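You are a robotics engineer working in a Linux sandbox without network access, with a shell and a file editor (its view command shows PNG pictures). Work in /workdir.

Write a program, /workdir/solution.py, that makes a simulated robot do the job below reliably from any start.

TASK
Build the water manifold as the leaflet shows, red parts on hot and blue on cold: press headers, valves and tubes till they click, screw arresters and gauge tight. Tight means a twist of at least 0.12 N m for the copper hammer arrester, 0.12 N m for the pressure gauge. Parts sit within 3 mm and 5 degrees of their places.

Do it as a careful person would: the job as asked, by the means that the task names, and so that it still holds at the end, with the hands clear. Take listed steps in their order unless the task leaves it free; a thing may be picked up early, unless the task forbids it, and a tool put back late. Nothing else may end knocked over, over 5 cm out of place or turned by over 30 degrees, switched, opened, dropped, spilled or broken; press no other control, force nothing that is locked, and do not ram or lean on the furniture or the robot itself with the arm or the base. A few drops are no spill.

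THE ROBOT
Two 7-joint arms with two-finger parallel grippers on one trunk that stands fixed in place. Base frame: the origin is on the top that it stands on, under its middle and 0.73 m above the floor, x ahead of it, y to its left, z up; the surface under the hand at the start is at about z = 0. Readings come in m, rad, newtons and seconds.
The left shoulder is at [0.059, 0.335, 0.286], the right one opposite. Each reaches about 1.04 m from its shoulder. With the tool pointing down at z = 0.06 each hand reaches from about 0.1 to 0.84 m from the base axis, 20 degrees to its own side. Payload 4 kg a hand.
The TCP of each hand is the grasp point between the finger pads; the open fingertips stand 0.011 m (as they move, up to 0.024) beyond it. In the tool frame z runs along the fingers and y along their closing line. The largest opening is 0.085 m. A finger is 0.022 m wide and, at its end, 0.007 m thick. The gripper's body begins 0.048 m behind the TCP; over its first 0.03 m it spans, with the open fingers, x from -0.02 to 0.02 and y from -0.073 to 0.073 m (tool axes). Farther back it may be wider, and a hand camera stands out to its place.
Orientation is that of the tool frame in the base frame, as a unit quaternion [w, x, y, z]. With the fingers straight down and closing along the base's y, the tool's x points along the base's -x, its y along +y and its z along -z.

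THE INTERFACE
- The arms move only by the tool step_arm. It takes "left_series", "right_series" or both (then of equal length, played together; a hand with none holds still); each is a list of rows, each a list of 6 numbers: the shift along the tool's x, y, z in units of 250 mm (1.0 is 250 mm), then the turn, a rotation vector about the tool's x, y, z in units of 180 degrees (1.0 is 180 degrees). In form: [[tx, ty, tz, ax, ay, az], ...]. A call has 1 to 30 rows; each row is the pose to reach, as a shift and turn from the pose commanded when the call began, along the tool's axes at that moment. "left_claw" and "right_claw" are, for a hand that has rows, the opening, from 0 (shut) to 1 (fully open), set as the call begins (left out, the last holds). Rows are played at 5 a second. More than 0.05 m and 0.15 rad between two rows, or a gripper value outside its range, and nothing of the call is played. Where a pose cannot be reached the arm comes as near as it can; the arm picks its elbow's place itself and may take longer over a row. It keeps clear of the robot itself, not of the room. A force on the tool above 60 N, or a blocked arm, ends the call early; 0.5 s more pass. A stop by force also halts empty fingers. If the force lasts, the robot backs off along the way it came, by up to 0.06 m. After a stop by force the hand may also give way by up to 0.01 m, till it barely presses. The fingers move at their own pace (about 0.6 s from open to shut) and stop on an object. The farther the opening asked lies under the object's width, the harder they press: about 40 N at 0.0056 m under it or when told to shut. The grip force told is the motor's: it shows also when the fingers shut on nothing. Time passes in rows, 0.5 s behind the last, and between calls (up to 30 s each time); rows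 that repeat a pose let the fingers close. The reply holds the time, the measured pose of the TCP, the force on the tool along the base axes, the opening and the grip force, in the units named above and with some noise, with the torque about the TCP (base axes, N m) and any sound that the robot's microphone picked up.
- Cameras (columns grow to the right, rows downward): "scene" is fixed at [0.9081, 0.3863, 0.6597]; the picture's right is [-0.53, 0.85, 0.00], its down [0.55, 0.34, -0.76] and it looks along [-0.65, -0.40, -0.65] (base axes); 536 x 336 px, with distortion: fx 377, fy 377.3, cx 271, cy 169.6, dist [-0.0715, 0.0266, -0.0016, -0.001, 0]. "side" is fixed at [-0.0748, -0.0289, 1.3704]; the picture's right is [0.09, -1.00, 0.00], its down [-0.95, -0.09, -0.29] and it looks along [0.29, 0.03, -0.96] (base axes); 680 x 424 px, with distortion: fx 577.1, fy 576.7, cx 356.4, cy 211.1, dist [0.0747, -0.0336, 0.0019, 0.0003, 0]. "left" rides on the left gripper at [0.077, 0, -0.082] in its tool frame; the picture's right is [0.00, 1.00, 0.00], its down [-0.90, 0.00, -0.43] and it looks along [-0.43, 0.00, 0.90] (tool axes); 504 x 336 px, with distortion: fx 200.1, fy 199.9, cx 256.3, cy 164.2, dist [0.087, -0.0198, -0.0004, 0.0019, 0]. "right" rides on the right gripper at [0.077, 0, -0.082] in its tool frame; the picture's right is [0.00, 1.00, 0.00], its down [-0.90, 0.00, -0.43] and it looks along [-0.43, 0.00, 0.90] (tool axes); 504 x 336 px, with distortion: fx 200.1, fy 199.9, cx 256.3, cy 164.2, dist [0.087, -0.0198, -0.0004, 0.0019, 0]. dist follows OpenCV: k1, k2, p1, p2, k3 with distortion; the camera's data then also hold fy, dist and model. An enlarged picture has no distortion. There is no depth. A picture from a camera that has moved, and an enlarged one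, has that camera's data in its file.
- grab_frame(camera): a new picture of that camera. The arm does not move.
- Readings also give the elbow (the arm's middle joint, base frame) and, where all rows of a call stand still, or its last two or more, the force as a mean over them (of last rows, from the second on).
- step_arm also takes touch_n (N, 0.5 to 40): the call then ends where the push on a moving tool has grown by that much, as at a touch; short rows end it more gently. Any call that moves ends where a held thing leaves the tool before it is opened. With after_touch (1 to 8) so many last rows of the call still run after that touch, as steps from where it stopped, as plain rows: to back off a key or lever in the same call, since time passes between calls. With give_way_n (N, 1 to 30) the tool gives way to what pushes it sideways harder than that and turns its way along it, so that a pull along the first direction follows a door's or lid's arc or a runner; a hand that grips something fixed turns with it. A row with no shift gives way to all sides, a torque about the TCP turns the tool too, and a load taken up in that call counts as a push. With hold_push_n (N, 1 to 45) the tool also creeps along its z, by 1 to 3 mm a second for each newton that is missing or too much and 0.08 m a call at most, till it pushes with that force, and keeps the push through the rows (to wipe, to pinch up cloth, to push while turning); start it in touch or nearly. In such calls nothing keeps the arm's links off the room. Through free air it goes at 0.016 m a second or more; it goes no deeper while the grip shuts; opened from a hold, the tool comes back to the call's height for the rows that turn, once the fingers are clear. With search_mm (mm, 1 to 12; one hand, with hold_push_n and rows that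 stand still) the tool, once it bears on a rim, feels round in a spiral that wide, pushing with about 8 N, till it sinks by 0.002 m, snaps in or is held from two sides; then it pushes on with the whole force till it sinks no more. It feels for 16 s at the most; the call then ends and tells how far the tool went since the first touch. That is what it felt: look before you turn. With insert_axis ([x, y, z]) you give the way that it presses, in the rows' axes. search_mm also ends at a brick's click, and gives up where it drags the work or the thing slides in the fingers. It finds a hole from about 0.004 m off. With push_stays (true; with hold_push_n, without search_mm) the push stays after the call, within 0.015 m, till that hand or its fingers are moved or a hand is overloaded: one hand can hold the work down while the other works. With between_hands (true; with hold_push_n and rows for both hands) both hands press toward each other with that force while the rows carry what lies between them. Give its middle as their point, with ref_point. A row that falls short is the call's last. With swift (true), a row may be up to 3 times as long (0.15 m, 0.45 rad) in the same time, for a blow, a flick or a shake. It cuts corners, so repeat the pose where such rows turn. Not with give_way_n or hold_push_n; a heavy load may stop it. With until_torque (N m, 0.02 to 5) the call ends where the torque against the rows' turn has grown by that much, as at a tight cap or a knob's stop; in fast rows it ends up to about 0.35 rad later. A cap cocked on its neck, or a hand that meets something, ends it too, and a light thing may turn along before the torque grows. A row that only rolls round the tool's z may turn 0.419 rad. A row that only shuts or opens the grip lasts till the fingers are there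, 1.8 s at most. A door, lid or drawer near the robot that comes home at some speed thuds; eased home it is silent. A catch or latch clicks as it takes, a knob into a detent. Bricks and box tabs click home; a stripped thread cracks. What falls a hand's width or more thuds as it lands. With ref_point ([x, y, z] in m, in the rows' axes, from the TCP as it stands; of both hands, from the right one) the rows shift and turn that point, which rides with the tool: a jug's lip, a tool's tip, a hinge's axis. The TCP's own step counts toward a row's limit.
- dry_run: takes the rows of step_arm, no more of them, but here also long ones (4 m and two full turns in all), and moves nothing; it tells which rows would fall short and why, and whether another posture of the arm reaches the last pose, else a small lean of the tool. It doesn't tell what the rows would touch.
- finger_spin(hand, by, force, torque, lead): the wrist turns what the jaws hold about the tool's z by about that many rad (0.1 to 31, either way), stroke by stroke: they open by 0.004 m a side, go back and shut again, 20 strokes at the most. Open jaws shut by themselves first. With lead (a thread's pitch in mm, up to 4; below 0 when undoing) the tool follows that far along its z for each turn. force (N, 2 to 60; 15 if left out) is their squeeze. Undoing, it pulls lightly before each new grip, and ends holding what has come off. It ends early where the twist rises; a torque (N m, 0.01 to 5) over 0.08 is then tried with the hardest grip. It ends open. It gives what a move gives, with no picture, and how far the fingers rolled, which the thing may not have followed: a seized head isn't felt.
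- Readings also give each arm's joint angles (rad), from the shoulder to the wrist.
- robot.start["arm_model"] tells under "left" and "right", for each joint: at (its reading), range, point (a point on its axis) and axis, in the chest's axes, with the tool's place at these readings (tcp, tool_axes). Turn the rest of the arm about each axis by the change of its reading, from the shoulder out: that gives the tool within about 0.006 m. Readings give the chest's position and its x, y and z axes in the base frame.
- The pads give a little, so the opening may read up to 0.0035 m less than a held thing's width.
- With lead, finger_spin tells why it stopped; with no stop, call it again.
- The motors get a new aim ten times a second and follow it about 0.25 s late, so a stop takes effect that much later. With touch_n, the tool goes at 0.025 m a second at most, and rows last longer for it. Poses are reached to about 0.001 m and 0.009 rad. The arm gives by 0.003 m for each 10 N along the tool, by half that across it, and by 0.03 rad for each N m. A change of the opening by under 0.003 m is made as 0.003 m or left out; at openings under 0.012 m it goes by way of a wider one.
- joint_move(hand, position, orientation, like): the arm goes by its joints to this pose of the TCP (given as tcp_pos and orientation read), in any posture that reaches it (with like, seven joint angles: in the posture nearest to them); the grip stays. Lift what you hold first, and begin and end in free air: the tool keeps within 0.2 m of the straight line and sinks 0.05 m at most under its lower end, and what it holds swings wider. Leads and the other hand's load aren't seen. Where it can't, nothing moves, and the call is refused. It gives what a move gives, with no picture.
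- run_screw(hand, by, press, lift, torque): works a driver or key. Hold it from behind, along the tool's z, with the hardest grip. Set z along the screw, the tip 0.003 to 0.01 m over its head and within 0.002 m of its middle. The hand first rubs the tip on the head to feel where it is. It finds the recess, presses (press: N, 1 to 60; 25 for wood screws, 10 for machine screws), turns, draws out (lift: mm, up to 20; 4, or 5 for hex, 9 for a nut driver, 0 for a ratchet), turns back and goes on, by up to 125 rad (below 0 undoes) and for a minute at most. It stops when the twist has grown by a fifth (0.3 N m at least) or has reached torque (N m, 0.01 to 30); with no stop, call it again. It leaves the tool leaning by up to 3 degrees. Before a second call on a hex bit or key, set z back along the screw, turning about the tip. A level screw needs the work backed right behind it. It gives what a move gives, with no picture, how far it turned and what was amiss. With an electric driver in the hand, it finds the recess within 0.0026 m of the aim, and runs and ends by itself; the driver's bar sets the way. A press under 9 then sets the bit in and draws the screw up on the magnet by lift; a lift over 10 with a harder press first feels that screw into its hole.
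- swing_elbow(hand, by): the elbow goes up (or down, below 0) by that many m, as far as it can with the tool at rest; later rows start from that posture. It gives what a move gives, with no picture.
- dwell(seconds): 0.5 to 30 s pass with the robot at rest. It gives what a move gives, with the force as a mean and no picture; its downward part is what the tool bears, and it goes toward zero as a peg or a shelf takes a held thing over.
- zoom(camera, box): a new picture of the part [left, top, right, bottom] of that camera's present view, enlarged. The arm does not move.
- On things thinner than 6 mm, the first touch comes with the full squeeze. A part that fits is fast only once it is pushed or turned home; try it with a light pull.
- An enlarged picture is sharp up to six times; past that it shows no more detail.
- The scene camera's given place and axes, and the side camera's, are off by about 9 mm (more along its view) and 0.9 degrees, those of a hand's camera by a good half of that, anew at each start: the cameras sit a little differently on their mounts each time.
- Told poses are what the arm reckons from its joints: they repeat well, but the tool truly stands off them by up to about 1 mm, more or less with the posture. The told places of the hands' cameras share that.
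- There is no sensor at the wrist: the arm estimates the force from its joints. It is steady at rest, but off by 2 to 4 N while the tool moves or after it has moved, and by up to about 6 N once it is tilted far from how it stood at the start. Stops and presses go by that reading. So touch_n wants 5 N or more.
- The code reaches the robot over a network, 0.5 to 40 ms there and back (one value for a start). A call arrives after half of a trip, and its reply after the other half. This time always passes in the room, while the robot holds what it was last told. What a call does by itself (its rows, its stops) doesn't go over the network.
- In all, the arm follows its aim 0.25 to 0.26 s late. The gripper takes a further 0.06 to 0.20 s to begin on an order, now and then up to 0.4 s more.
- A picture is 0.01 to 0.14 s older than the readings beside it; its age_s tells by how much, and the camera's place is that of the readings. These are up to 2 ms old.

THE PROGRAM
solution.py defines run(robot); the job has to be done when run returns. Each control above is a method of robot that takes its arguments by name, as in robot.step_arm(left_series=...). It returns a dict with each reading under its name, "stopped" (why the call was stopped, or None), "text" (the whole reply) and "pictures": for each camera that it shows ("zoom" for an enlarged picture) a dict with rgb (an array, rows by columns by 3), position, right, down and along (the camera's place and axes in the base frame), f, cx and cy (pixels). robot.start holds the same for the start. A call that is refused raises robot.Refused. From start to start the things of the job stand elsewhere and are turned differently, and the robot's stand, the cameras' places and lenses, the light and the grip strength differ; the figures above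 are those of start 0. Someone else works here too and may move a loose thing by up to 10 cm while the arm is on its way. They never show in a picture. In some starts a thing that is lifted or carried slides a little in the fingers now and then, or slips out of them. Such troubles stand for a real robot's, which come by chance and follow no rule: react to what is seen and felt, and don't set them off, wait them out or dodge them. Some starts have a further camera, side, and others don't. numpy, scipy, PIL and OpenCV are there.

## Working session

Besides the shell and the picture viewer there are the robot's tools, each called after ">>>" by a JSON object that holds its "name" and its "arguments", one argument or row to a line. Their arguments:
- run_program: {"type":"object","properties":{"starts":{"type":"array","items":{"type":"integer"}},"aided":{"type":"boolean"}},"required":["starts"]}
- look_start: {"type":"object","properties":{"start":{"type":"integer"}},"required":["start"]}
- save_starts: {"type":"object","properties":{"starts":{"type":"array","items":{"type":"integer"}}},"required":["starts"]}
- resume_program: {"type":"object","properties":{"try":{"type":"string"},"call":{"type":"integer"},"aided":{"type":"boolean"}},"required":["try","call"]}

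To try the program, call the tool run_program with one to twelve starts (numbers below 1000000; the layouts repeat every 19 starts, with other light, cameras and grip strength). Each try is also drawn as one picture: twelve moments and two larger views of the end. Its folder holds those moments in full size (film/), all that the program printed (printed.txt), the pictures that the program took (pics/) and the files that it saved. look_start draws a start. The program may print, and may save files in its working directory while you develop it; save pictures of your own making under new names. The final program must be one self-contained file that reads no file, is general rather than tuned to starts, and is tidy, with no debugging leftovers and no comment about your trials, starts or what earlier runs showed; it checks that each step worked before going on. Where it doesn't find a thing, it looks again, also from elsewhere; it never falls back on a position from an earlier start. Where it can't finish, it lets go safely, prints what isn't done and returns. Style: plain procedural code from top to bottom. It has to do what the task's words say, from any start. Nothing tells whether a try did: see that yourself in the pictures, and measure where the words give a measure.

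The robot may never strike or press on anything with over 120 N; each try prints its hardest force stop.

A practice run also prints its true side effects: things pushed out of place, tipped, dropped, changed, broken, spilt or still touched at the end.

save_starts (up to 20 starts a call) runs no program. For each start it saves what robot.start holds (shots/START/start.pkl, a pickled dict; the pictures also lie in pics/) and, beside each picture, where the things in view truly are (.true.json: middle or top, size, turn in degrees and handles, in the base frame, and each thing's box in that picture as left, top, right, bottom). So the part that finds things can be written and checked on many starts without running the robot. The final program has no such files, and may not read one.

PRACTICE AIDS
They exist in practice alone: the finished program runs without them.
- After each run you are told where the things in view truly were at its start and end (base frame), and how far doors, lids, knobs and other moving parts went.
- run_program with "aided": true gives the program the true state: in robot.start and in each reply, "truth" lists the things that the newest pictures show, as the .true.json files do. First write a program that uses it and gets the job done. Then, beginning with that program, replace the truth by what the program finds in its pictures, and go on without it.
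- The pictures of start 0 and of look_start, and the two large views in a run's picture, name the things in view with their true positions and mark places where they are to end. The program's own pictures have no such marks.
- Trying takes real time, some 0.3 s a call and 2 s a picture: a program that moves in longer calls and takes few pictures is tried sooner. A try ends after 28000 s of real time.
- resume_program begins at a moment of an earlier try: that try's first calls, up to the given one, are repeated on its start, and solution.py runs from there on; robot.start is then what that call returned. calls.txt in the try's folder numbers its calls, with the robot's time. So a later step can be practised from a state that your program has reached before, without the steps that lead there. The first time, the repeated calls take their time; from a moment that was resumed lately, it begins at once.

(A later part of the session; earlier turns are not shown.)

```bash
cd /workdir; cat src/g_plan.py
```

```text
# ---------------------------------------------------------------- choosing a grasp

SCREWED = ("gauge", "arrester")
# Grasps from above: the point between the pads (mm), the width, the headings of the tool (degrees), and a cost.
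TOP_GRASPS = {
    "header": [((0, y, z), 30, (90, 270), abs(y) / 40 + (z - 24) / 8) for y in (0, -12, 12, -25, 25) for z in (24, 30)],
    "valve": [((0, 0, 44), 25.4, (0, 180), 5), ((6.25, 0, 32), 37.9, (90, 270), 0)],
    "arrester": [((0, 0, 85), 26.9, range(0, 360, 30), 0)],
    "gauge": [((0, 0, 38), 48, range(0, 360, 15), 0)],
    "tube": [((0, 0, z), 16, range(0, 360, 30), (z - 58) / 20) for z in (58, 75)],
}
# Grasps across a lying part: the point between the pads, the width, the line that they have to close along, and a cost.
SIDE_GRASPS = {
    "valve": [((6.25, 0, z), 37.9, X, abs(z - 30) / 12) for z in (30, 20, 40)] + [((0, 0, z), 25.4, Y, 1.5) for z in (14, 46)]
             + [((0, 0, z), 25.4, None, 5) for z in (-1, 61)],
    "arrester": [((0, 0, z), 26.9, None, abs(z - 58) / 25) for z in (58, 70, 45, 84, 30)] + [((0, 0, 5), 23, None, 4)],
    "tube": [((0, 0, z), 16, None, abs(z - 50) / 25) for z in (50, 65, 35, 80, 12)],
    "gauge": [((0, 0, 38), 48, None, 0), ((0, 0, 7), 23, None, 2)],
}
NO_PLAN = dict(cost=np.inf)


def upright(part):
    return part["pose"][2, 2] > 0.98


def upside_down(part):
    return part["pose"][2, 2] < -0.98


def perched(part):
    return part.get("perched", False)


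def pinch(frame, width, depth):
    """The tool pointing down the frame's z, with the frame's origin that deep between the fingers."""
    return frame @ DOWN @ shift(z=depth - fingertip(width))


def lying_frame(part):
    """Axes along a lying part, level across it, and upward."""
    axis = part["pose"][:3, 2]
    across = np.cross(Z, axis) / norm(np.cross(Z, axis))
    frame = np.eye(4)
    frame[:3, :3] = np.c_[axis, across, np.cross(axis, across)]
    return frame


def top_grasps(part, pose):
    return [(pinch(pose @ shift(*np.multiply(point, MM)) @ turn(Z * heading * DEG) @ turn(Y * lean * DEG), width * MM, 0.01),
             width * MM, cost + abs(lean) / 5)
            for point, width, headings, cost in TOP_GRASPS[part["kind"]] for heading in headings for lean in (0, -8, 8, -16, 16)]


def side_grasps(part):
    """Grasps across a part that lies or leans. A header is taken by a stub, or by the hexagon under it."""
    kind, pose, ways = part["kind"], part["pose"], []
    frame, floor = lying_frame(part), corners(part)[:, 2].min()
    places = SIDE_GRASPS.get(kind) or [((0, y, 49), 18.5, Y, abs(y) / 30) for y in PORTS[part["name"].split()[0]][-3:-1]]
    for (place, width, line, cost), tilt, roll in itertools.product(places, range(-90, 91, 10), (0, -12, 12, -22, 22, -35, 35)):
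        point, axes = apply(pose, np.array([place]) * MM)[0], frame @ turn(X * roll * DEG) @ turn(Y * tilt * DEG)
        askew = line is not None and abs(axes[:3, 1] @ pose[:3, :3] @ line) < 0.935
        if axes[2, 2] < 0.45 or askew or kind == "header" and (tilt < 0 or roll):
            continue
        depth = min((point[2] - floor - 0.0022 - np.abs(axes[2, :2]) @ [0.011, width * MM / 2 + 0.011]) / axes[2, 2], 0.008)
        for less, heading in itertools.product((0, 0.005) if perched(part) else (0,), (0, np.pi)):
            if depth - less > (0.0012 if roll or less else -0.003):
                ways.append((pinch(shift(*point) @ axes @ turn(Z * heading), width * MM, depth - less), width * MM, cost + abs(roll) / 8 + 200 * less))
    if kind == "valve":
        centre = shift(*pose[:3, 3] + 0.03 * pose[:3, 2]) @ frame
        ways += [(pinch(centre @ turn(X * roll * DEG) @ shift(y=aside) @ turn(Z * heading * DEG), 0.06, depth), 0.06, 1 + (depth < 0) + 200 * abs(aside))
                 for heading in (90, 270) for roll in (0, -8, 8, -16, 16, -30, 30) for depth in (0.005, -0.004) for aside in (0, -0.006, 0.006)]
    return ways


def grasps(part):
    """Ways to take a part as it rests: the tool's pose, the width and a cost."""
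    kind, pose = part["kind"], part["pose"]
    if upright(part):
        return top_grasps(part, pose)
    if not upside_down(part):
        return side_grasps(part)
    point, width = SIDE_GRASPS[kind][0][:2]
    centre = pose @ shift(*np.multiply(point, MM)) @ DOWN
    ways = [(pinch(centre @ turn(Z * heading * DEG) @ turn(Y * lean * DEG), width * MM, depth), width * MM, 0)
            for heading in range(90, 450, 180 if kind == "valve" else 30) for lean in (-55, -40, 40, 55) for depth in (0.006, -0.004)]
    return ways + (top_grasps(part, pose @ END_OVER_END[kind]) if kind in END_OVER_END else [])


def pose_costs(hand, poses, width, things):
    """For each tool pose: what it costs to come down to it, the posture there, and how wide the fingers may open."""
    costs, joints, openings = np.full(len(poses), np.inf), np.zeros((len(poses), 7)), np.zeros(len(poses))
    shut = clearance(place_balls(poses, gripper_balls(width)), things)
    some = np.flatnonzero(shut > 0.0012)
    if len(some):
        options, cost = postures(hand, np.r_[poses[some], shift(z=0.05) @ poses[some]])
        cost = (cost[:len(some)] + cost[len(some):]) / 2
        reached = np.isfinite(cost).any(1)
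        some, options, cost = some[reached], options[:len(some)][reached], cost[reached]
    if len(some):
        best = np.argsort(cost, axis=1)[:, :4]
        options, cost = np.take_along_axis(options, best[..., None], 1), np.take_along_axis(cost, best, 1)
        cost[clearance(forward(hand, options)[1][..., [0, 1, 4, 5, 6], :], things) < 0.005] = np.inf
        gaps = np.minimum(shut[some], [clearance(place_balls(poses[some], gripper_balls(width + extra)), things) for extra in (0.014, 0.007)])
        gaps = np.minimum(gaps, clearance(place_balls(shift(z=0.04) @ poses[some], gripper_balls(width + 0.007)), things))
        tight = np.where(gaps > 0.0012, np.maximum(0.006 - gaps, 0) ** 2 / 0.002 ** 2, np.inf) + [[0], [1.2]]
        costs[some], joints[some] = cost.min(1) + tight.min(0), options[np.arange(len(some)), cost.argmin(1)]
        openings[some] = width + np.where(tight.argmin(0), 0.007, 0.014)
    return costs, joints, openings


def by_width(ways):
    for width in sorted({way[1] for way in ways}):
        yield width, [np.array(column) for column in zip(*[way for way in ways if way[1] == width])]


def ease(part, things):
    """The cost of the easiest grasp of a part among these things."""
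    return min((costs + pose_costs(hand, poses, width, things)[0]).min() for width, (poses, _, costs) in by_width(grasps(part)) for hand in HANDS)


def plan(part, goals, goal_costs, steepest):
    """The best hand, grasp and goal for moving a part, with the tool no further than so steep from upright at the goal."""
    things, best = others(part), NO_PLAN
    goals, goal_costs = goals[np.isfinite(goal_costs)], goal_costs[np.isfinite(goal_costs)]
    ways = [(pose, width, cost, inv(part["pose"]) @ pose) for pose, width, cost in grasps(part)]
    ways = [way for way in ways if len(goals) and (goals[0] @ way[3])[2, 2] < -np.cos(steepest)]
    for hand, (width, (poses, _, costs, holds)) in itertools.product(HANDS, by_width(ways)):
        pick_costs, pick_joints, openings = pose_costs(hand, poses, width, things)
        costs = costs + pick_costs + (2 + poses[:, 2, 2] + (goals[0] @ holds)[:, 2, 2]) ** 2 + 0.7 * (hand != state.get("hand", hand))
        costs += [4 * sum(hand == h and np.abs(hold - old).max() < 0.02 for h, old in part.get("tried", [])) for hold in holds]
        for k in np.argsort(costs)[:12 + 150 // len(goals)]:
            if costs[k] + goal_costs.min() < best["cost"]:
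                place_costs, joints, releases = pose_costs(hand, goals @ holds[k], width, things)
                total = costs[k] + goal_costs + place_costs + 0.2 * np.abs(joints - pick_joints[k]).max(1)
                if total.min() < best["cost"]:
                    best = dict(cost=total.min(), hand=hand, hold=holds[k], grasp=poses[k], width=width, opening=openings[k],
                                goal=goals[total.argmin()], release=releases[total.argmin()], aim="table")
    return best


def plan_mounting(part, target):
    goals = target @ yaws(12 if part["kind"] in ROUND else 1)
    return dict(plan(part, goals, np.zeros(len(goals)), (3 if part["kind"] in SCREWED else 20) * DEG), aim="place")


def free_places(part, rest, target):
    """Poses on free spots of the table that a hand can also reach the part's place on the board from, and their costs."""
    things, spots = others(part), table_spots(0.03)
    ring = np.concatenate([yaws(12)[:, :3, 0] * radius for radius in (0.015, 0.035, 0.06)]) + 0.012 * Z
    spots = spots[clearance(as_balls(spots[:, None] + ring), things) > 0.004]
    spots = spots[on_table(spots, 0.08)]
    costs = []
    for hand in HANDS:
        down = postures(hand, np.array([shift(*spot + 0.08 * Z) @ DOWN @ turn(Z * np.pi) for spot in spots]))[1].min(1)
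        leaning = [pinch(target @ shift(z=0.06) @ turn(Z * a * DEG) @ turn(Y * 10 * DEG), 0.03, 0) for a in range(0, 360, 45)]
        costs.append(down + postures(hand, np.array(leaning))[1].min())
    room = clearance(as_balls(spots[:, None] + 0.16 * Z, 0.15), things)
    costs = np.min(costs, axis=0) + 3 * norm(spots - target[:3, 3], axis=1) + 3 * norm(spots - middle(part), axis=1) - 20 * np.minimum(room, 0)
    costs += sum(5 * (norm(spots - spot, axis=1) < 0.06) for spot, slant in part.get("stays", []) if abs(slant - rest[2, 2]) < 0.3)
    poses, pose_cost = [np.zeros((0, 4, 4))], []
    while len(poses) < 8 and np.isfinite(costs).any():
        spot = spots[costs.argmin()]
        poses.append(shift(*spot) @ yaws(18) @ rest)
        pose_cost += [costs.min()] * 18
        costs = np.where(norm(spots - spot, axis=1) < 0.085, np.inf, costs)
    poses = np.concatenate(poses)
    return poses, np.where(room_at(part, shift(z=0.01) @ poses) > 0.012, pose_cost, np.inf)


def room_at(part, poses):
    return clearance(place_balls(poses, as_balls(part["shape"]["skin"])), others(part))


def plan_standing(part, target):
    """Stand a part up where a hand can take it in a way that also suits its place."""
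    goals, costs = free_places(part, np.eye(4), target)
    things, later = others(part), [np.full(len(goals), 20.0)]
    for hand, (width, (holds, _, extras)) in itertools.product(HANDS, by_width(top_grasps(part, np.eye(4)))):
        if part["kind"] not in ROUND:
            extras = extras + pose_costs(hand, target @ holds, width, things)[0]
            later += [extras[k] + pose_costs(hand, goals @ holds[k], width, things)[0] for k in np.argsort(extras)[:4] if extras[k] < 20]
    return plan(part, goals, costs + np.min(later, axis=0) - np.min(later, initial=20), 72 * DEG)


def all_rests(part):
    return [rest @ flip for rest in rests(part["name"]) for flip in (np.eye(4), END_OVER_END.get(part["kind"])) if flip is not None]


def as_it_rests(part):
    """The rest that is nearest to a part's pose; if none is near, the part is only laid level and left to roll."""
    rest = max(all_rests(part), key=lambda pose: pose[2, :3] @ part["pose"][2, :3])
    return rest if rest[2, :3] @ part["pose"][2, :3] > 0.85 else resting(part["name"], rotvec(inv(lying_frame(part)) @ part["pose"]))


def plan_lying(part, target, rest):
    """Lay a part where a hand that leans toward its top can take it to stand it up."""
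    goals, costs = free_places(part, rest, target)
    holds = [(cost, inv(rest) @ pose, width) for pose, width, cost in grasps(dict(part, pose=rest))]
    holds = sorted([way for way in holds if -0.8 < way[1][2, 2] < -0.45], key=lambda way: way[0])[:6]
    later = [pose_costs(hand, goals @ hold, width, others(part))[0] for hand in HANDS for _, hold, width in holds]
    return plan(part, goals, costs + np.min(later, axis=0), 60 * DEG) if later else NO_PLAN


def plan_shifting(part, target):
    return plan_lying(part, target, as_it_rests(part))


def plan_laying(part, target):
    rolls = yaws(12)[:6 if part["kind"] in ROUND else 1]
    options = [plan_lying(part, target, rest @ roll) for rest in all_rests(part) if abs(rest[2, 2]) < 0.7 for roll in rolls]
    return min(options, key=lambda option: option["cost"])


def plan_fetching(part, target):
    """Bring a part out into the open as it rests; each time to another spot and facing another way."""
    goals, costs = free_places(part, as_it_rests(part), target)
    return plan(part, goals, costs + np.random.default_rng(len(part["detours"])).uniform(0, 3, len(costs)), 50 * DEG)


def plan_pushing(part, _):
    """Push a lying part along or across its length with the shut fingers, to where there is room to take it."""
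    things, best = others(part), NO_PLAN
    leans = np.array([turn(X * a * DEG) @ turn(Y * b * DEG) @ turn(Z * c * DEG) @ DOWN
                      for a in (0, -20, 20, -35, 35) for b in (0, -20, 20, -35, 35) for c in range(0, 360, 90)])
    fingers = apply(leans, gripper_balls(0)[:FINGER_POINTS, :3])
    for frame, distance in itertools.product(lying_frame(part) @ turn(Y * np.arcsin(part["pose"][2, 2])) @ yaws(4), (0.018, 0.035, 0.06, 0.1, 0.16, 0.23)):
        way = frame[:3, 0] * distance
        if room_at(part, np.array([shift(*way * k / 4) @ part["pose"] for k in np.arange(0.25, 4.1, 0.25)])).min() < -0.002 or not on_table(middle(part)[None] + way, 0.05)[0]:
            continue
        rear = (corners(part) - middle(part)) @ frame[:3, 0]
        for height, hand in itertools.product((0.004, 0.0175), HANDS):
            lowest = fingers[..., 2].min(1)
            front = np.where(fingers[..., 2] < lowest[:, None] + 0.025 - height, fingers[..., 0], -1).max(1)
            starts = shift(*middle(part)[:2]) @ frame @ leans
            starts[:, :3, 3] += np.outer(rear.min() - 0.004 - front, frame[:3, 0]) + np.outer(height - lowest, Z)
            tips = apply(starts, np.array([[0, 0, fingertip(0)]]))[:, 0]
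            starts[:, :3, 3] -= np.outer((tips - middle(part)) @ frame[:3, 1], frame[:3, 1])
            costs = 6 * (1 + starts[:, 2, 2]) + 20 * distance + 100 * height + pose_costs(hand, starts, 0, things + [part])[0]
            for k in np.arange(distance, 0, -0.03) / distance:
                costs[costs < best["cost"]] += pose_costs(hand, shift(*k * way) @ starts[costs < best["cost"]], 0, things)[0] * 0.015 / distance
            if costs.min() < best["cost"]:
                later = ease(dict(part, pose=shift(*way) @ part["pose"]), things)
                if costs.min() + later < best["cost"]:
                    best = dict(cost=costs.min() + later, hand=hand, grasp=starts[costs.argmin()], way=way,
                                goal=shift(*way) @ part["pose"], aim="push")
    return best


def plan_move(part, target):
    """The next move for a part: onto its place, else upright onto a free spot, else to where it can be stood up."""
    if upright(part):
        planners = (plan_mounting, 0), (plan_standing, 7)
    elif upside_down(part):
        planners = (plan_laying, 0), (plan_fetching, 7)
    else:
        planners = (plan_standing, 0), (plan_shifting, 5), (plan_pushing, 8), (plan_fetching, 12)
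    best, detours = NO_PLAN, part.setdefault("detours", [])
    for planner, extra in planners:
        extra *= 1 + 0.6 * detours.count(planner.__name__)
        if best["cost"] > extra + 4:
            option = planner(part, target)
            best = min(best, dict(option, cost=option["cost"] + extra, by=planner.__name__), key=lambda choice: choice["cost"])
    detours.append(best.get("by"))
    return best
```

```bash
cd /workdir; sed -n 1,250p src/h_job.py
```

```text
# ---------------------------------------------------------------- handling the parts

# Heights (m) of a part's foot over its place: where it meets the rim of what takes it, and where it bears before going home.
RIM = {"header": 0.0163, "gauge": 0.01, "arrester": 0.01, "valve": 0.017, "tube": 0.017}
BEARS = {"header": 0.0015, "gauge": 0.006, "arrester": 0.006, "valve": 0.0012, "tube": 0.0012}


def lower(hand, pose, beyond=0.0):
    """Go down gently to a pose, or a little beyond, till something is touched. Returns how high above the pose the tool ended."""
    height = np.inf
    while True:
        stopped = move(hand, shift(z=-beyond) @ pose, touch_n=8)["stopped"]
        before, height = height, tool(hand)[2, 3] - pose[2, 3]
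        if not stopped or height < 0.002 or height > before - 0.0015:
            return height


def headroom(pose, width, part):
    """How far a hand at this pose has to rise to have its fingers well above the part."""
    return corners(part)[:, 2].max() + 0.02 - apply(pose, gripper_balls(width)[:FINGER_POINTS, :3])[:, 2].min()


def lift_clear(hand, part):
    for _ in range(2):
        height = headroom(tool(hand), float(reading(hand, "gripper_width")), part)
        if height > 0.004:
            rise(hand, height, stride=0.012)


def centre_on_hub(gauge, picture):
    """The rim of the dial glints, so an upright gauge is placed by the black hub of its needle. Returns how dark that is."""
    offsets = grid((-0.007, -0.007), (0.007, 0.007), 0.0002)
    rings = (gauge["pose"][:3, 3] + 0.0485 * Z + offsets)[:, None] + 0.0014 * yaws(12)[:, :3, 0]
    brightness = picture["rgb"][..., 0][pixel_index(picture, rings)].mean(1)
    gauge["pose"] = shift(*offsets[brightness.argmin()]) @ gauge["pose"]
    return 1 - brightness.min() / (np.median(brightness) + 1)


def face_handle(valve, picture):
    """The body of a standing valve looks alike from all sides, so it is turned to where the colour of its handle shows."""
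    fit([valve], [picture], ON_TABLE, reaches=(6, 4, 2.5))
    poses = valve["pose"] @ yaws(90)
    valve["pose"] = poses[likeness(valve["name"], poses, [picture]).argmax()]


def measure(hand, part):
    """Correct a resting part's pose from a close picture. Returns whether it was there."""
    picture, before = take_of(hand, corners(part)), part["pose"]
    note_known([picture], others(part))
    if part["kind"] == "valve" and (upright(part) or upside_down(part)):
        face_handle(part, picture)
    if part["kind"] == "gauge" and upright(part):
        share = centre_on_hub(part, picture)
    else:
        share = fit([part], [picture], ANYHOW / 4 if perched(part) else ON_TABLE, reaches=(6, 4, 2.5, 1.5, 1))[0]
    score = likeness(part["name"], part["pose"][None], [picture])[0]
    log("measure", part["name"], share, score, pp(inv(before) @ part["pose"]), error(part))  #dev
    least_share, least_score = (0.35, 0.22) if part.pop("just_found", False) else (0.58, 0.3)
    if share < least_share or score < least_score:
        part["pose"] = before
    return part["pose"] is not before


def recognise(part, pictures, spots, least):
    """The best sighting of a lost part: back in the hole or on the seat where it last was, on the table, or lying anyhow."""
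    name, bare = part["name"], spots[clearance(as_balls(spots[:, None] + 0.012 * Z), others(None)) > 0]
    found = detect(name, 1, pictures, bare, least)
    found += rate(name, [polish(name, home, pictures, [], ON_TABLE) for home in part.get("homes", [])], pictures, ON_TABLE)
    if max([item["rating"] for item in found] + [0]) < 0.5:
        found += detect(name, 1, pictures, spots, least, ANYHOW)
    log("sightings", [(round(item["rating"], 2), perched(item), error(item)) for item in found])  #dev
    return max([item for item in found if item["rating"] > least], key=lambda item: item["rating"] * (1 - 0.15 * perched(item)), default=None)


def find_again(part):
    """Look for a part that isn't where it was: round its last place first, then all over the table, and closer where in doubt."""
    part["lost"] = True
    point, pictures, spots = middle(part) * [1, 1, 0], [], apply(state["board"]["pose"], grid(*TABLE))
    rounds = [(functools.partial(look_at, point + 0.05 * yaws(3)[:, :3, 0], 0.3), 0.16, 0.36),
              (functools.partial(look_at, point - 0.13 * yaws(5)[:, :3, 0], 0.3), 0.3, 0.33)]
    rounds += [(functools.partial(look_round, distance, places), 2, min(least, 0.32)) for distance, places, least in SURVEY_VIEWS]
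    for look, radius, least in rounds:
        pictures += look()
        found = pictures and recognise(part, pictures, spots[norm(spots - point, axis=1) < radius], 0.2)
        if found and found["rating"] < 0.5:
            closer = look_at([middle(found)] * 3, 0.24) or pictures
            found = recognise(part, closer, spots[norm((spots - middle(found))[:, :2], axis=1) < 0.07], least)
        if found:
            break
    else:
        raise Trouble(f"the {part['name']} was not found again")
    # Which end is which does not show, so a part is taken to have turned as little as it could.
    before, moved = part["pose"], (middle(found) - middle(part)) * [1, 1, 0]
    poses = [found["pose"] @ flip for flip in (np.eye(4), END_OVER_END.get(part["kind"])) if flip is not None]
    pose = max(poses, key=lambda p: p[2, 1] * before[2, 1] + p[:3, 2] @ (0.5 * before[:3, 2] + 0.2 * moved / (norm(moved) + MM)))
    doubtful = part.get("doubtful") or norm(pose - before) > 0.1
    part.update(pose=pose, perched=perched(found), lost=False, doubtful=doubtful, just_found=True)
    log("found again", part["name"], perched(part), pp(pose), error(part))  #dev


def approach(hand, part, move_):
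    """Bring the fingers over the part, look, and lower them. Returns the grasp, or None if the move has to be planned anew."""
    planned, width = part["pose"], move_.get("width", 0)
    park(other_hand(hand))
    open_to(hand, move_.get("opening", 0))
    lift = shift(z=headroom(move_["grasp"], width + 0.014, part))
    travel(hand, lift @ move_["grasp"], then=move_["grasp"])
    if not measure(hand, part):
        part["lost"] = True
        return None
    if part["kind"] in ROUND and abs(planned[2, 2]) > 0.98:
        part["pose"] = shift(*(part["pose"] - planned)[:3, 3]) @ planned
    grasp = part["pose"] @ inv(planned) @ move_["grasp"]
    if norm(rotvec(inv(grasp) @ move_["grasp"])) > 0.3 or not np.isfinite(pose_costs(hand, grasp[None], width, others(part))[0][0]):
        return None
    move(hand, lift @ grasp)
    if lower(hand, grasp) > 0.003:
        raise Trouble(f"the fingers met something beside the {part['name']}")
    return grasp


def grip(hand, part, grasp, move_):
    """Shut the fingers on the part and lift it."""
    width = open_to(hand, 0)
    log("grip", part["name"], width * 1000, error(part))  #dev
    if abs(width - move_["width"]) > 0.004:
        open_to(hand, max(width + 0.007, move_["opening"]))
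        raise Trouble(f"the grip on the {part['name']} failed")
    off = (inv(grasp) @ tool(hand))[:3, 3]
    part.update(hold=move_["hold"] @ shift(off[0], 0, off[2]), width=width, homes=[part["pose"]] * int(upright(part) or upside_down(part)), perched=False)
    rise(hand, 0.035, stride=0.012)
    check_grip(hand, part)


def holds(hand, part):
    return "hold" in part and reading(hand, "gripper_width") > part["width"] - 0.006


def check_grip(hand, part):
    part["pose"] = tool(hand) @ inv(part["hold"])
    if not holds(hand, part):
        raise Trouble(f"the {part['name']} slipped out of the fingers")


def check_hold(hand, part, picture):
    """See whether the part still sits in the fingers as it was taken, has slid down in them or has turned."""
    expected, views = tool(hand) @ inv(part["hold"]), []
    for slide, sideways, tilt, doubt in ((0.01, 0.01, 0.01, 0), (6, 0.01, 0.01, 0.1), (5, 3, 6, 0.25)):
        part["pose"] = expected
        share = fit([part], [picture], np.r_[np.array([sideways, sideways, slide]) * MM, np.full(3, tilt * DEG)], reaches=(7, 4, 2.5, 1.5, 1))[0]
        views.append((share - doubt, part["pose"]))
    part["pose"] = max(views, key=lambda view_: view_[0])[1]
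    part["hold"] = inv(part["pose"]) @ tool(hand)
    log("hold", np.round([v[0] for v in views], 2), pp(inv(expected) @ part["pose"]), error(part))  #dev


def check_handle(valve, picture):
    """The handle of a valve that is held by it has to lie flat on the pad; its outline tells."""
    model = dict(solids=[dict(piece, sharp=piece["colour"] in PORTS) for piece in valve["shape"]["solids"]])
    angles = np.arange(-48, 49, 2)
    edges = [outline_strength(picture, dict(pose=valve["pose"] @ turn(Z * angle * DEG), shape=model)) for angle in angles]
    scores = np.array([strength.sum() / (len(strength) + 15) for strength in edges])
    log("handle", angles[scores.argmax()], scores.max(), scores[np.abs(angles) <= 4].max())  #dev
    if scores.max() > scores[np.abs(angles) <= 4].max() + 0.08:
        raise Trouble(f"the {valve['name']} sits turned in the fingers")


def let_go(hand, part, opening):
    """Open the fingers and lift them clear of the part."""
    part["pose"] = tool(hand) @ inv(part.pop("hold"))
    open_to(hand, opening)
    lift_clear(hand, part)


def set_down(hand, part, goal, opening, leeway_=0.014):
    travel(hand, shift(z=0.025) @ goal @ part["hold"], part, then=goal @ part["hold"])
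    check_grip(hand, part)
    height = lower(hand, goal @ part["hold"], beyond=0.008)
    log("set down", part["name"], height * 1000)  #dev
    check_grip(hand, part)
    if height > leeway_:
        state["things"].append(thing("unknown", shift(*goal[:2, 3])))
        rise(hand, 0.03)
        raise Trouble(f"the spot for the {part['name']} was not free")
    let_go(hand, part, opening)
    part["pose"] = goal
    part.setdefault("stays", []).append((middle(part) * [1, 1, 0], goal[2, 2]))


def put_away(hand, part, rest):
    """Set a held part down on a free spot, upright if its hold allows, else as it rested before."""
    for pose in (np.eye(4), rest):
        goals, costs = free_places(part, pose, part["pose"])
        place_costs, _, openings = pose_costs(hand, goals @ part["hold"], part["width"], others(part))
        if (pose @ part["hold"])[2, 2] < -0.3 and np.isfinite(costs + place_costs).any():
            best = (costs + place_costs).argmin()
            return set_down(hand, part, goals[best], openings[best], 0.03)
    raise Trouble(f"there is no free spot for the {part['name']}")


def push_aside(hand, part, grasp, move_):
    way = move_["way"] / norm(move_["way"])
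    line = np.array([shift(*way * k * MM) @ grasp for k in range(40)])
    slack = (clearance(place_balls(line, gripper_balls(0)), [part]) < 0).argmax() * MM
    move(hand, shift(*move_["way"] + slack * way) @ grasp, stride=0.005, touch_n=15)
    move(hand, shift(*-0.004 * way) @ aim(hand))
    lift_clear(hand, part)
    part["pose"] = move_["goal"]
    part["lost"] = perched(part) or not measure(hand, part)


def height_over(hand, part, goal):
    return (tool(hand) @ inv(part["hold"]))[2, 3] - goal[2, 3]


def press(hand, force, **options):
    """Push straight down with that force, then ease off."""
    step(hand, np.eye(4), rests=6, hold_push_n=force, insert_axis=(-tool(hand)[2, :3]).tolist(), **options)
    log("pressed", force, state["readings"].get("heard"), pp(tool(hand)), reading(hand, "contact_force"))  #dev
    rise(hand, max(reading(hand, "contact_force")[2] - 4, 0) / 2500)


def line_up(hand, part, goal, seat):
    """See a held tube's foot and the socket close under it in one picture. Returns the goal that brings the two together."""
    picture = take_of(hand, goal[:3, 3] + [0, 0, 0.019] + 0.017 * np.r_[np.eye(3), -np.eye(3)])
    part["pose"] = tool(hand) @ inv(part["hold"])
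    before = part["pose"], seat["pose"]
    shares = fit([part, seat], [picture], np.array([2, 2, 0.02, 0.3, 0.3, 0.3]) * MM, reaches=(3, 2, 1.2, 0.8))
    offset = ((seat["pose"] - before[1]) - (part["pose"] - before[0]))[:3, 3] * [1, 1, 0]
    log("line up", np.round(shares, 2), (part["pose"] - before[0])[:2, 3] * 1000, (seat["pose"] - before[1])[:2, 3] * 1000)  #dev
    part["pose"], seat["pose"] = before
    return shift(*offset) @ goal if min(shares) > 0.4 else goal


def insert(hand, part, goal, seat):
    """Bring the held part over its seat, line it up by sight and lower it in. Returns its goal as seen from there."""
    kind = part["kind"]
    for _ in range(3):
        travel(hand, shift(z=RIM[kind] + 0.022) @ goal @ part["hold"], part, then=goal @ part["hold"])
        check_grip(hand, part)
        picture = take_of(hand, np.r_[corners(part), goal[:3, 3] + 0.04 * np.r_[np.eye(3), -np.eye(3)]])
        check_hold(hand, part, picture)
        if kind == "valve" and part["width"] > 0.03:
            check_handle(part, picture)
        known = seat["pose"]
        share = fit([seat], [picture], np.array([1.5, 1.5, 0.02, 0.3, 0.3, 2]) * MM, reaches=(3, 2, 1.2, 1))[0]
        log("seat", seat["name"], share, pp(inv(known) @ seat["pose"]), error(seat))  #dev
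        if share < 0.3:
```

```bash
cd /workdir; sed -n 250,480p src/h_job.py; cat mk.py
```

```text
        if share < 0.3:
            seat["pose"] = known
        goal = seat["pose"] @ inv(known) @ goal
        move(hand, shift(z=RIM[kind] + 0.007) @ goal @ part["hold"])
        aimed = goal
        if kind == "tube":
            aimed = line_up(hand, part, goal, seat)
            move(hand, shift(z=RIM[kind] + 0.005) @ aimed @ part["hold"])
        lower(hand, shift(z=BEARS[kind]) @ aimed @ part["hold"], beyond=0.008)
        log("touch", part["name"], pp(inv(goal) @ tool(hand) @ inv(part["hold"])))  #dev
        if height_over(hand, part, goal) > BEARS[kind] + 0.0025:
            press(hand, 12, search_mm=4)
            log("searched", pp(inv(goal) @ tool(hand) @ inv(part["hold"])))  #dev
        check_grip(hand, part)
        if height_over(hand, part, goal) < BEARS[kind] + 0.0025:
            return goal
        rise(hand, 0.025, stride=0.01)
    raise Trouble(f"the {part['name']} would not go onto its seat")


def screw_tight(hand):
    """Turn the held part till the twist is well over what is asked. Returns whether it came to that."""
    for _ in range(4):
        state["aim"].pop(hand, None)
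        reply = call("finger_spin", hand=hand, by=25, force=15, torque=0.3, lead=2)
        log("spin", reply["stopped"], reply.get("fingers rolled"), pp(tool(hand)))  #dev
        if reply["stopped"]:
            break
    return "torque asked" in str(reply["stopped"])


def press_with_fingertips(hand, part):
    """Press a part home from above with the shut fingers."""
    top = part["shape"]["corners"][:, 2].max() - 0.021 * (part["name"] == "red header")
    poses = np.array([pinch(part["pose"] @ shift(z=top) @ heading @ turn(Y * lean * DEG), 0, 0) for heading in yaws(12) for lean in (0, 8, 16)])
    costs = pose_costs(hand, poses, 0, others(part))[0] + 30 * (1 + poses[:, 2, 2]) - poses[:, :3, 0] @ tool(hand)[:3, 0]
    pose, clicks = poses[costs.argmin()], state["clicks"]
    open_to(hand, 0)
    travel(hand, shift(z=0.02) @ pose, then=pose)
    height = lower(hand, pose, beyond=0.005)
    log("fingertips", height * 1000)  #dev
    for force in (38, 45):
        if state["clicks"] == clicks and abs(height) < 0.005:
            press(hand, force)
    lift_clear(hand, part)


def straighten(hand, part, move_):
    """Turn a valve that sits loose on its stub till its handle points as it should; once it has clicked it is locked."""
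    goal = part["pose"]
    for _ in range(3):
        angle = rotvec(goal @ inv(part["pose"]))[2] if measure(hand, part) else 0
        if abs(angle) < 2 * DEG:
            break
        grasp = part["pose"] @ move_["hold"]
        move(hand, shift(z=headroom(grasp, move_["release"], part)) @ grasp)
        if lower(hand, grasp) < 0.003:
            open_to(hand, 0)
            change = twist(shift(*part["pose"][:3, 3]), [0, 0, 0, 0, 0, angle])
            move(hand, change @ aim(hand))
            log("straighten", angle / DEG, state["readings"]["stopped"], reading(hand, "moment"))  #dev
            part["pose"] = change @ part["pose"]
            open_to(hand, move_["release"])
        lift_clear(hand, part)
    part["pose"] = goal


def fasten(hand, part, move_, seat):
    """Put the held part on its seat and press or screw it home."""
    clicks = state["clicks"]
    goal = insert(hand, part, move_["goal"], seat)
    may_be_turned = part["kind"] == "valve" and move_["width"] < 0.03
    if part["kind"] in SCREWED:
        part["loose"] = not screw_tight(hand)
    elif state["clicks"] == clicks and not may_be_turned:
        press(hand, 30)
    let_go(hand, part, move_["release"])
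    part["pose"] = goal
    if part["kind"] not in SCREWED:
        if state["clicks"] == clicks and may_be_turned:
            straighten(hand, part, move_)
        if state["clicks"] == clicks:
            press_with_fingertips(hand, part)
        part["loose"] = state["clicks"] == clicks
    if part["loose"] and part["kind"] in END_OVER_END:
        # It only clicks the right way up, and its two ends look alike.
        part["pose"] = goal @ END_OVER_END[part["kind"]] if part.get("doubtful") else goal
        part["doubtful"] = not part.get("doubtful")
    log("fastened", part["name"], not part["loose"], error(part))  #dev


def carry_out(part, move_, seat):
    """Make one planned move with a part. If it goes wrong, leave the hand empty and clear."""
    log("move", part["name"], move_["aim"], move_["hand"], move_["cost"], pp(move_["grasp"]), "->", pp(move_["goal"]))  #dev
    hand = state["hand"] = move_["hand"]
    hold, rest = inv(part["pose"]) @ move_["grasp"], as_it_rests(part)
    try:
        grasp = approach(hand, part, move_)
        if grasp is None:
            return
        if move_["aim"] == "push":
            return push_aside(hand, part, grasp, move_)
        grip(hand, part, grasp, move_)
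        if move_["aim"] == "table":
            set_down(hand, part, move_["goal"], move_["release"])
        else:
            part["homes"].append(shift(z=BEARS[part["kind"]]) @ move_["goal"])
            fasten(hand, part, move_, seat)
    except Trouble as trouble:
        print("Trying again:", trouble)
        log("TROUBLE", trouble)  #dev
        if "hold" not in part or holds(hand, part):
            part.setdefault("tried", []).append((hand, hold))
        recover(hand, part, rest)


def recover(hand, part, rest):
    """After a move that went wrong: put the part down if it is still held, else note that it has to be looked for."""
    try:
        if holds(hand, part):
            put_away(hand, part, rest)
    except Trouble:
        if holds(hand, part):
            check_grip(hand, part)
            lower(hand, shift(z=-corners(part)[:, 2].min()) @ tool(hand), beyond=0.005)
            open_to(hand, part["width"] + 0.01)
    if "hold" in part:
        part.update(pose=tool(hand) @ inv(part.pop("hold")), lost=True)
    lift_clear(hand, part)


def mount(name, seat, place):
    """Mount one part of this name at a place given in its seat's frame. Returns the part."""
    for _ in range(25):
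        snap()  #dev
        for part in state["things"]:
            if part.get("lost"):
                find_again(part)
        target = seat["pose"] @ place
        parts = [item for item in state["things"] if item.get("loose") and item["name"] == name]
        for part in sorted(parts, key=lambda item: norm(middle(item) - target[:3, 3]) - abs(item["pose"][2, 2])):
            move_ = plan_move(part, target)
            if np.isfinite(move_["cost"]):
                break
        else:
            raise Trouble(f"no {name} can be taken")
        carry_out(part, move_, seat)
        if not part["loose"]:
            return part
    raise Trouble(f"the {name} could not be mounted")


def make_room(steps):
    """Fetch out the parts that the growing manifold would shut in."""
    planned = {"board": state["board"]}
    for label, name, seat, place in steps:
        planned[label] = thing(name, planned[seat]["pose"] @ place)
    fixed = [item for item in state["things"] if not item.get("loose") or item["kind"] == "tube"]
    for part in [item for item in state["things"] if item.get("loose") and item["kind"] in ("valve", "arrester")] * 3:
        ahead = list(itertools.takewhile(lambda item: item["kind"] != "tube", planned.values()))
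        target = [item for item in ahead if item["name"] == part["name"]][-1]
        if not upright(part) and ease(part, fixed + ahead[:[item is target for item in ahead].index(True)]) > 8:
            move_ = plan_move(part, target["pose"])
            if np.isfinite(move_["cost"]):
                carry_out(part, move_, None)
            if part.get("lost"):
                find_again(part)


# ---------------------------------------------------------------- the job

def leaflet_steps():
    """In order: what each step is called, its part, what that sits on, and its place there (valve handles to the front)."""
    def on_port(label, name, colour, index):
        return label, name, f"{colour} header", shift(0, PORTS[colour][index] * MM, 0.034) @ turn(Z * np.pi)

    rows = [(colour, k) for colour in ("blue", "red") for k in (1, 2, 3)]
    return ([(f"{colour} header", f"{colour} header", "board", shift(ROW_X[colour] * MM, 0, 0.018)) for colour in ("blue", "red")]
            + [on_port("gauge", "gauge", "blue", 0), on_port("cold arrester", "arrester", "blue", 1), on_port("hot arrester", "arrester", "red", 0)]
            + [on_port(f"{colour} valve {k}", f"{colour} valve", colour, k - 4) for colour, k in rows]
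            + [(f"{colour} tube {k}", f"{colour} tube", f"{colour} valve {k}", shift(z=0.042)) for colour, k in rows])


def build(done):
    if done: return resume_build(done)  #dev
    survey()
    make_room(leaflet_steps())
    done["board"] = state["board"]
    for label, name, seat, place in leaflet_steps():
        done[label] = mount(name, done[seat], place)


def withdraw():
    """Put down what is still held and fold both arms away."""
    jobs = [functools.partial(recover, state["hand"], part, as_it_rests(part)) for part in state["things"] if "hold" in part]
    for job in jobs + [functools.partial(park, hand) for hand in HANDS]:
        try:
            job()
        except (Trouble, state["robot"].Refused) as trouble:
            print("While withdrawing:", trouble)


def camera_mount(hand):
    """Where a hand camera is told to sit in its tool's frame."""
    lens = state["robot"].start["pictures"][hand]
    eye = shift(*lens["position"])
    eye[:3, :3] = Rotation.from_matrix(np.c_[lens["right"], lens["down"], lens["along"]]).as_matrix()
    return inv(tool(hand)) @ eye


def run(robot):
    state.clear()
    state.update(robot=robot, readings=dict(robot.start), aim={}, clicks=0, things=[thing("stand", np.eye(4))])
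    done = {}
    state["done"] = done  #dev
    restore(0)  #dev
    state["mount"] = {hand: camera_mount(hand) for hand in HANDS}
    restore(1)  #dev
    try:
        build(done)
    except (Trouble, robot.Refused) as trouble:
        print("Stopped:", trouble)
    finally: dump()  #dev
    withdraw()
    missing = [label for label, *_ in leaflet_steps() if label not in done]
    print("Not done: " + ", ".join(missing) if missing else "The manifold is built.")
    dump()  #dev
"""mk.py [final | run call | exp/file.py] : build solution.py"""
import glob,sys,pickle
src=''.join(open(f).read() for f in sorted(glob.glob('/workdir/src/[a-h]_*.py')))
args=sys.argv[1:]
if args==['final']:
    src=''.join(l for l in src.splitlines(True) if not l.rstrip().endswith('#dev'))
else:
    src+=open('/workdir/src/dev.py').read()+''.join(open(f).read() for f in args if f.endswith('.py'))
    args=[a for a in args if not a.endswith('.py')]
    if args:
        S=[s for s in map(pickle.loads,pickle.load(open(f'/workdir/runs/{args[0]}/snaps.pkl','rb'))) if s['call']<=int(args[1]) and not s.get('extra')][-1]
        P=pickle.load(open('/workdir/shots/0/start.pkl','rb'))['pictures']
        S['lens']={h:dict(P[h],rgb=P[h]['rgb'][:,:,:0]) for h in ('left','right')}
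        src+='RESUME = %r\n'%pickle.dumps(S); print('resume at call',S['call'])
compile(src,'solution.py','exec'); open('/workdir/solution.py','w').write(src); print(len(src.splitlines()),'lines')
```

```bash
cd /workdir; python mk.py; cat mock.py | head -40; (timeout 250 python mock.py 15 1 0.1 2>&1 | tail -8)
```

```text
1885 lines
"""mock.py start seed p : run the job code on a crude kinematic stand-in (catches Python errors and planning dead ends only)"""
exec(open('/workdir/vis.py').read())
exec(open('/workdir/tmp/world.py').read())
import random
s,seed,PDROP=int(sys.argv[1]),int(sys.argv[2]),float(sys.argv[3]); rnd=random.Random(seed)
S=pickle.load(open(f'shots/{s}/start.pkl','rb')); SHOT=pickle.load(open('runs/017_start0/pics.pkl','rb'))[40]
class Robot:
    class Refused(Exception): pass
    start=S
    def __init__(s_): s_.r={k:v for k,v in S.items() if k.startswith(('left_','right_','clock'))}; s_.n=0
    def put(s_,h,T,j):
        s_.r.update({h+'_tcp_pos':list(T[:3,3]),h+'_orientation':list(np.roll(Rotation.from_matrix(T[:3,:3]).as_quat(),1)),h+'_joint angles':list(j)})
    def reply(s_,**k): s_.r['clock']+=2; return dict(dict(s_.r,stopped=None,text='',heard=None),**k)
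    def slip(s_,h):
        p=[t for t in state['things'] if 'hold' in t]
        if p and s_.r[h+'_gripper_width']>0.005 and rnd.random()<PDROP:
            s_.r[h+'_gripper_width']=0.0; p[0]['dropped']=True; return 'the held thing left the tool'
    def step_arm(s_,**a):
        h='left' if 'left_series' in a else 'right'; rows=np.array(a[h+'_series']); assert len(rows)<=30
        d=np.diff(np.r_[np.zeros((1,6)),rows],axis=0); assert norm(d[:,:3],axis=1).max()*.25<=0.05 and norm(d[:,3:],axis=1).max()*np.pi<=0.15
        T=tool(h)@shift(*rows[-1,:3]*.25)@turn(rows[-1,3:]*np.pi)
        if 'touch_n' in a and any('hold' in t for t in state['things']) and T[2,3]<tool(h)[2,3]-0.01: T[2,3]+=0.008
        (j,),(c,)=nearest_postures(h,T,reading(h,'joint angles')); s_.put(h,T,j if np.isfinite(c) else (print('OUT OF REACH',h,pp(T),LOG[-1][:150]),reading(h,'joint angles'))[1])
        if h+'_claw' in a:
            s_.r[h+'_gripper_width']=a[h+'_claw']*.085 or (CUR.get('width',0) if not any('hold' in t for t in state['things']) and CUR.get('gripping') else 0); return s_.reply()
        return s_.reply(heard='snap' if a.get('hold_push_n',0)>20 and rnd.random()<0.8 else None,stopped=None if len(a)>1 else s_.slip(h))
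    def joint_move(s_,hand,position,orientation,like):
        T=shift(*position); T[:3,:3]=Rotation.from_quat(np.roll(orientation,-1)).as_matrix(); s_.put(hand,T,like); return s_.reply(stopped=s_.slip(hand))
    def zoom(s_,camera,box): return dict(pictures=dict(zoom=dict(rgb=SHOT['rgb'],f=SHOT['f'],cx=SHOT['cx'],cy=SHOT['cy'])),stopped=None,text='')
    def finger_spin(s_,hand,**a): s_.r[hand+'_gripper_width']+=0.008; return s_.reply(stopped='the twist reached the torque asked')
    def dwell(s_,**a): return s_.reply()
CUR={}; keep=lambda *a:0; dump=lambda:0
_grip,_fit,_measure,_recognise=grip,fit,measure,recognise
def grip(hand,part,grasp,m):
    CUR.update(width=m['width'],gripping=True)
    try: _grip(hand,part,grasp,m)
    finally: CUR['gripping']=False
def fit(items,pictures,*a,**k):
    P=[i['pose'] for i in items]; M=dict(state['mount']); _fit(items,pictures[:1],*a,**dict(k,reaches=(1,))); state['mount']=M
    for i,p in zip(items,P): i['pose']=p.copy()
Trying again: the left arm was stopped on its way: the held thing left the tool
Trying again: the left hand met something on its way
Trying again: the right arm was stopped on its way: the held thing left the tool
Trying again: the blue header slipped out of the fingers
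Stopped: no blue header can be taken
Not done: blue header, red header, gauge, cold arrester, hot arrester, blue valve 1, blue valve 2, blue valve 3, red valve 1, red valve 2, red valve 3, blue tube 1, blue tube 2, blue tube 3, red tube 1, red tube 2, red tube 3
15 149 calls 0 done 40s
```

```bash
cd /workdir; sed -n 40,80p mock.py; cat t15.py; cat src/dev.py
```

```text
    for i,p in zip(items,P): i['pose']=p.copy()
    return [0.9]*len(items)
def measure(hand,part):
    _measure(hand,part); part['pose']=part['pose']@turn(Z*rnd.choice([0,0,0.1])*(part['kind']=='valve' and not part['loose'])); return True
def recognise(part,pictures,spots,least):
    if rnd.random()<0.3: return None
    for _ in range(300):
        T=shift(*rnd.choice(spots))@turn(Z*rnd.random()*6.28)@rnd.choice(rests(part['name'])[1:])
        if leeway(part['name'],T[None],others(part))[0]>-0.0005 and on_table(T[:3,3][None],0.04)[0]: return dict(thing(part['name'],T),rating=rnd.random())
def survey():
    things=state['things']; saved=dict(state); world(s); saved.update(things=state['things'],board=state['board']); state.update(saved)
t0=time.time(); run(Robot())
print(s,len(TRACE),'calls',len(state['done'])-1,'done','%.0fs'%(time.time()-t0)); open(f'tmp/mock{s}.txt','w').write('\n'.join(LOG))
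"""t15.py pdrop start:seed .. : planner Monte Carlo with jitter, drops and flipped valves"""
exec(open('/workdir/t4.py').read().split("if __name__")[0])
PD=float(sys.argv[1])
def jitter(T,s=1): return shift(*rng.normal(0,0.001*s,2))@twist(shift(*T[:3,3]),[0,0,0,0,0,rng.normal(0,1.5*DEG)])@T
def carry_out(part,m,seat):
    line.append(part['name'][0]+part['kind'][0]+code(m)); state['hand']=m['hand']
    if m['aim']!='push' and rng.random()<PD:
        a,b=middle(part),m['goal'][:3,3]
        for _ in range(500):
            c=a+rng.random()*(b-a)+rng.normal(0,0.04,3); R=rests(part['name'])[1:]
            T=shift(*c[:2])@turn(Z*rng.random()*6.28)@R[rng.integers(len(R))]
            if leeway(part['name'],T[None],others(part))[0]>-0.0005 and on_table(T[:3,3][None],0.04)[0]:
                part['pose']=T; part['flip']=part['kind']=='valve' and rng.random()<0.4; line[-1]+='!'; return
    part['pose']=m['goal']; part['loose']=m['aim']!='place'
    if m['aim']=='place' and part.pop('flip',False): part['loose']=True; part['pose']=m['goal']@END_OVER_END['valve']; line[-1]+='^'
    if m['aim']=='table': part.setdefault("stays", []).append((middle(part) * [1, 1, 0], m['goal'][2, 2])); part['pose']=jitter(part['pose'])
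for a in sys.argv[2:]:
    s,seed=map(int,a.split(':')); rng=np.random.default_rng(seed*100+s)
    world(s); state.pop('hand',None); line=[]; t0=time.time(); done={'board':state['board']}
    for t in state['things']:
        if t.get('loose') and t['kind']!='tube': t['pose']=jitter(t['pose'],0.5)
    make_room(leaflet_steps()); line.append('|'); n=0
    for label,name,seat,place in leaflet_steps():
        k=len(line)
        try: done[label]=mount(name,done[seat],place)
        except Trouble as e:
            bad=[t for t in state['things'] if t.get('loose') and t['name']==name]
            line.append('FAIL(%s)'%label*bool(bad)); done[label]=thing(name,done[seat]['pose']@place); state['things'].append(done[label])
            if bad: pickle.dump([{k:v for k,v in t.items() if k!='shape'} for t in state['things']],open(f'tmp/fail_{s}_{seed}.pkl','wb')); state['things']=[t for t in state['things'] if t is not bad[0]]
        n=max(n,len(line)-k)
    print(a,'max',n,'moves',len(line),' '.join(line),'%.0fs'%(time.time()-t0),flush=True)


import pickle, sys, time, warnings
warnings.filterwarnings('ignore', 'Gimbal')
np.set_printoptions(precision=3, suppress=True, linewidth=200)
LOG = []
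VERBOSE = False
PICS = []
def log(*a):
    LOG.append('%4d ' % len(TRACE) + '%6.1f ' % state.get('readings', {}).get('clock', 0) + ' '.join(('%.3f' % x if isinstance(x, (float, np.floating)) else str(x)) for x in a))
def pp(T):
    return '(%.1f %.1f %.1f | %.1f %.1f %.1f)' % (*T[:3, 3] * 1000, *Rotation.from_matrix(T[:3, :3]).as_euler('ZYX', degrees=True))
def keep(hand, shot):
    PICS.append(dict(hand=hand, tool=tool(hand), f=shot['f'], cx=shot['cx'], cy=shot['cy'], width=float(reading(hand, 'gripper_width')), tag='', mount=state['mount'][hand].copy(), clock=state['readings']['clock'],
                     known=[(t['name'], t['pose'].copy(), t.get('hold')) for t in state['things'] if 'name' in t and not t.get('lost')], rgb=shot['rgb']))
TRACE = []
def trace(control, a, r):
    h = a.get('hand') or a.get('camera') or ('left' if 'left_series' in a else 'right')
    if control == 'zoom':
        TRACE.append('%4d zoom pic %d' % (len(TRACE) + 1, len(PICS))); return
    opts = {k: (round(v, 3) if isinstance(v, float) else v) for k, v in a.items() if not isinstance(v, list) and k != 'hand'}
    extra = [l for l in r['text'].split('\n') if not l.startswith(('left_', 'right_', 'chest', 'clock', 'left joints', 'right joints', 'stops so far', 'stopped', 'truth'))]
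    TRACE.append('%4d %6.1f %s %s %s %s F%s w%.1f %s %s' % (len(TRACE) + 1, r['clock'], control[:6], h[0], opts or '', pp(tool(h)), r[h + '_contact_force'], r[h + '_gripper_width'] * 1000, (r['stopped'] or '')[:110], ' '.join(extra)[:250]))
def dump():
    open('log.txt', 'w').write('\n'.join(LOG) + '\n')
    open('trace.txt', 'w').write('\n'.join(TRACE) + '\n')
    pickle.dump(PICS, open('pics.pkl', 'wb'))
    pickle.dump(SNAPS, open('snaps.pkl', 'wb'))
SNAPS = []
TRUTH = {}
def error(item):
    """nearest true thing of that kind in the newest truth"""
    T = [t for t in state['readings'].get('truth') or [] if item['kind'] in t['name']]
    if not T: return ''
    c = corners(item); m = (apply(item['pose'], item['shape']['centre'][None]))[0]
    t = min(T, key=lambda t: norm(np.array(t['centre']) - m))
    return 'E[%.1f %.1f %.1f y%.0f t%.0f z%s]' % (*(m - t['centre']) * 1000, t['yaw'], t['tilt'], [round(v * 1000) for v in t['foot_top_z']])
RESUME = None
def snap(extra=None):
    for t in state['things']:
        if 'name' in t and t['shape'] is SHAPES['rack']: t['name'] = 'rack'
    slim = [{k: v for k, v in t.items() if k != 'shape'} for t in state['things']]
    idx = {id(t): i for i, t in enumerate(state['things'])}
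    SNAPS.append(pickle.dumps(dict(call=len(TRACE), things=slim, done={k: idx[id(v)] for k, v in state['done'].items()}, mount=state['mount'], aim=state['aim'], hand=state.get('hand'), extra=extra,
        readings={k: v for k, v in state['readings'].items() if k.startswith(('left_', 'right_', 'clock'))})))
def unsnap(S):
    state['things'] = [dict(t, shape=SHAPES[t['name']]) for t in S['things']]
    state['done'] = {k: state['things'][i] for k, i in S['done'].items()}; state['board'] = state['things'][1]
    state.update(mount=S['mount'], aim=S['aim'])
    if S['hand']: state['hand'] = S['hand']
def restore(stage):
    if RESUME:
        S = pickle.loads(RESUME)
        if stage == 0: state['robot'].start['pictures'].update(S['lens']); return
        done = state['done']; unsnap(S); done.update(state['done']); state['done'] = done; TRACE.extend([''] * S['call'])
def resume_build(done):
    for label, name, seat, place in leaflet_steps():
        if label not in done: done[label] = mount(name, done[seat], place)
```

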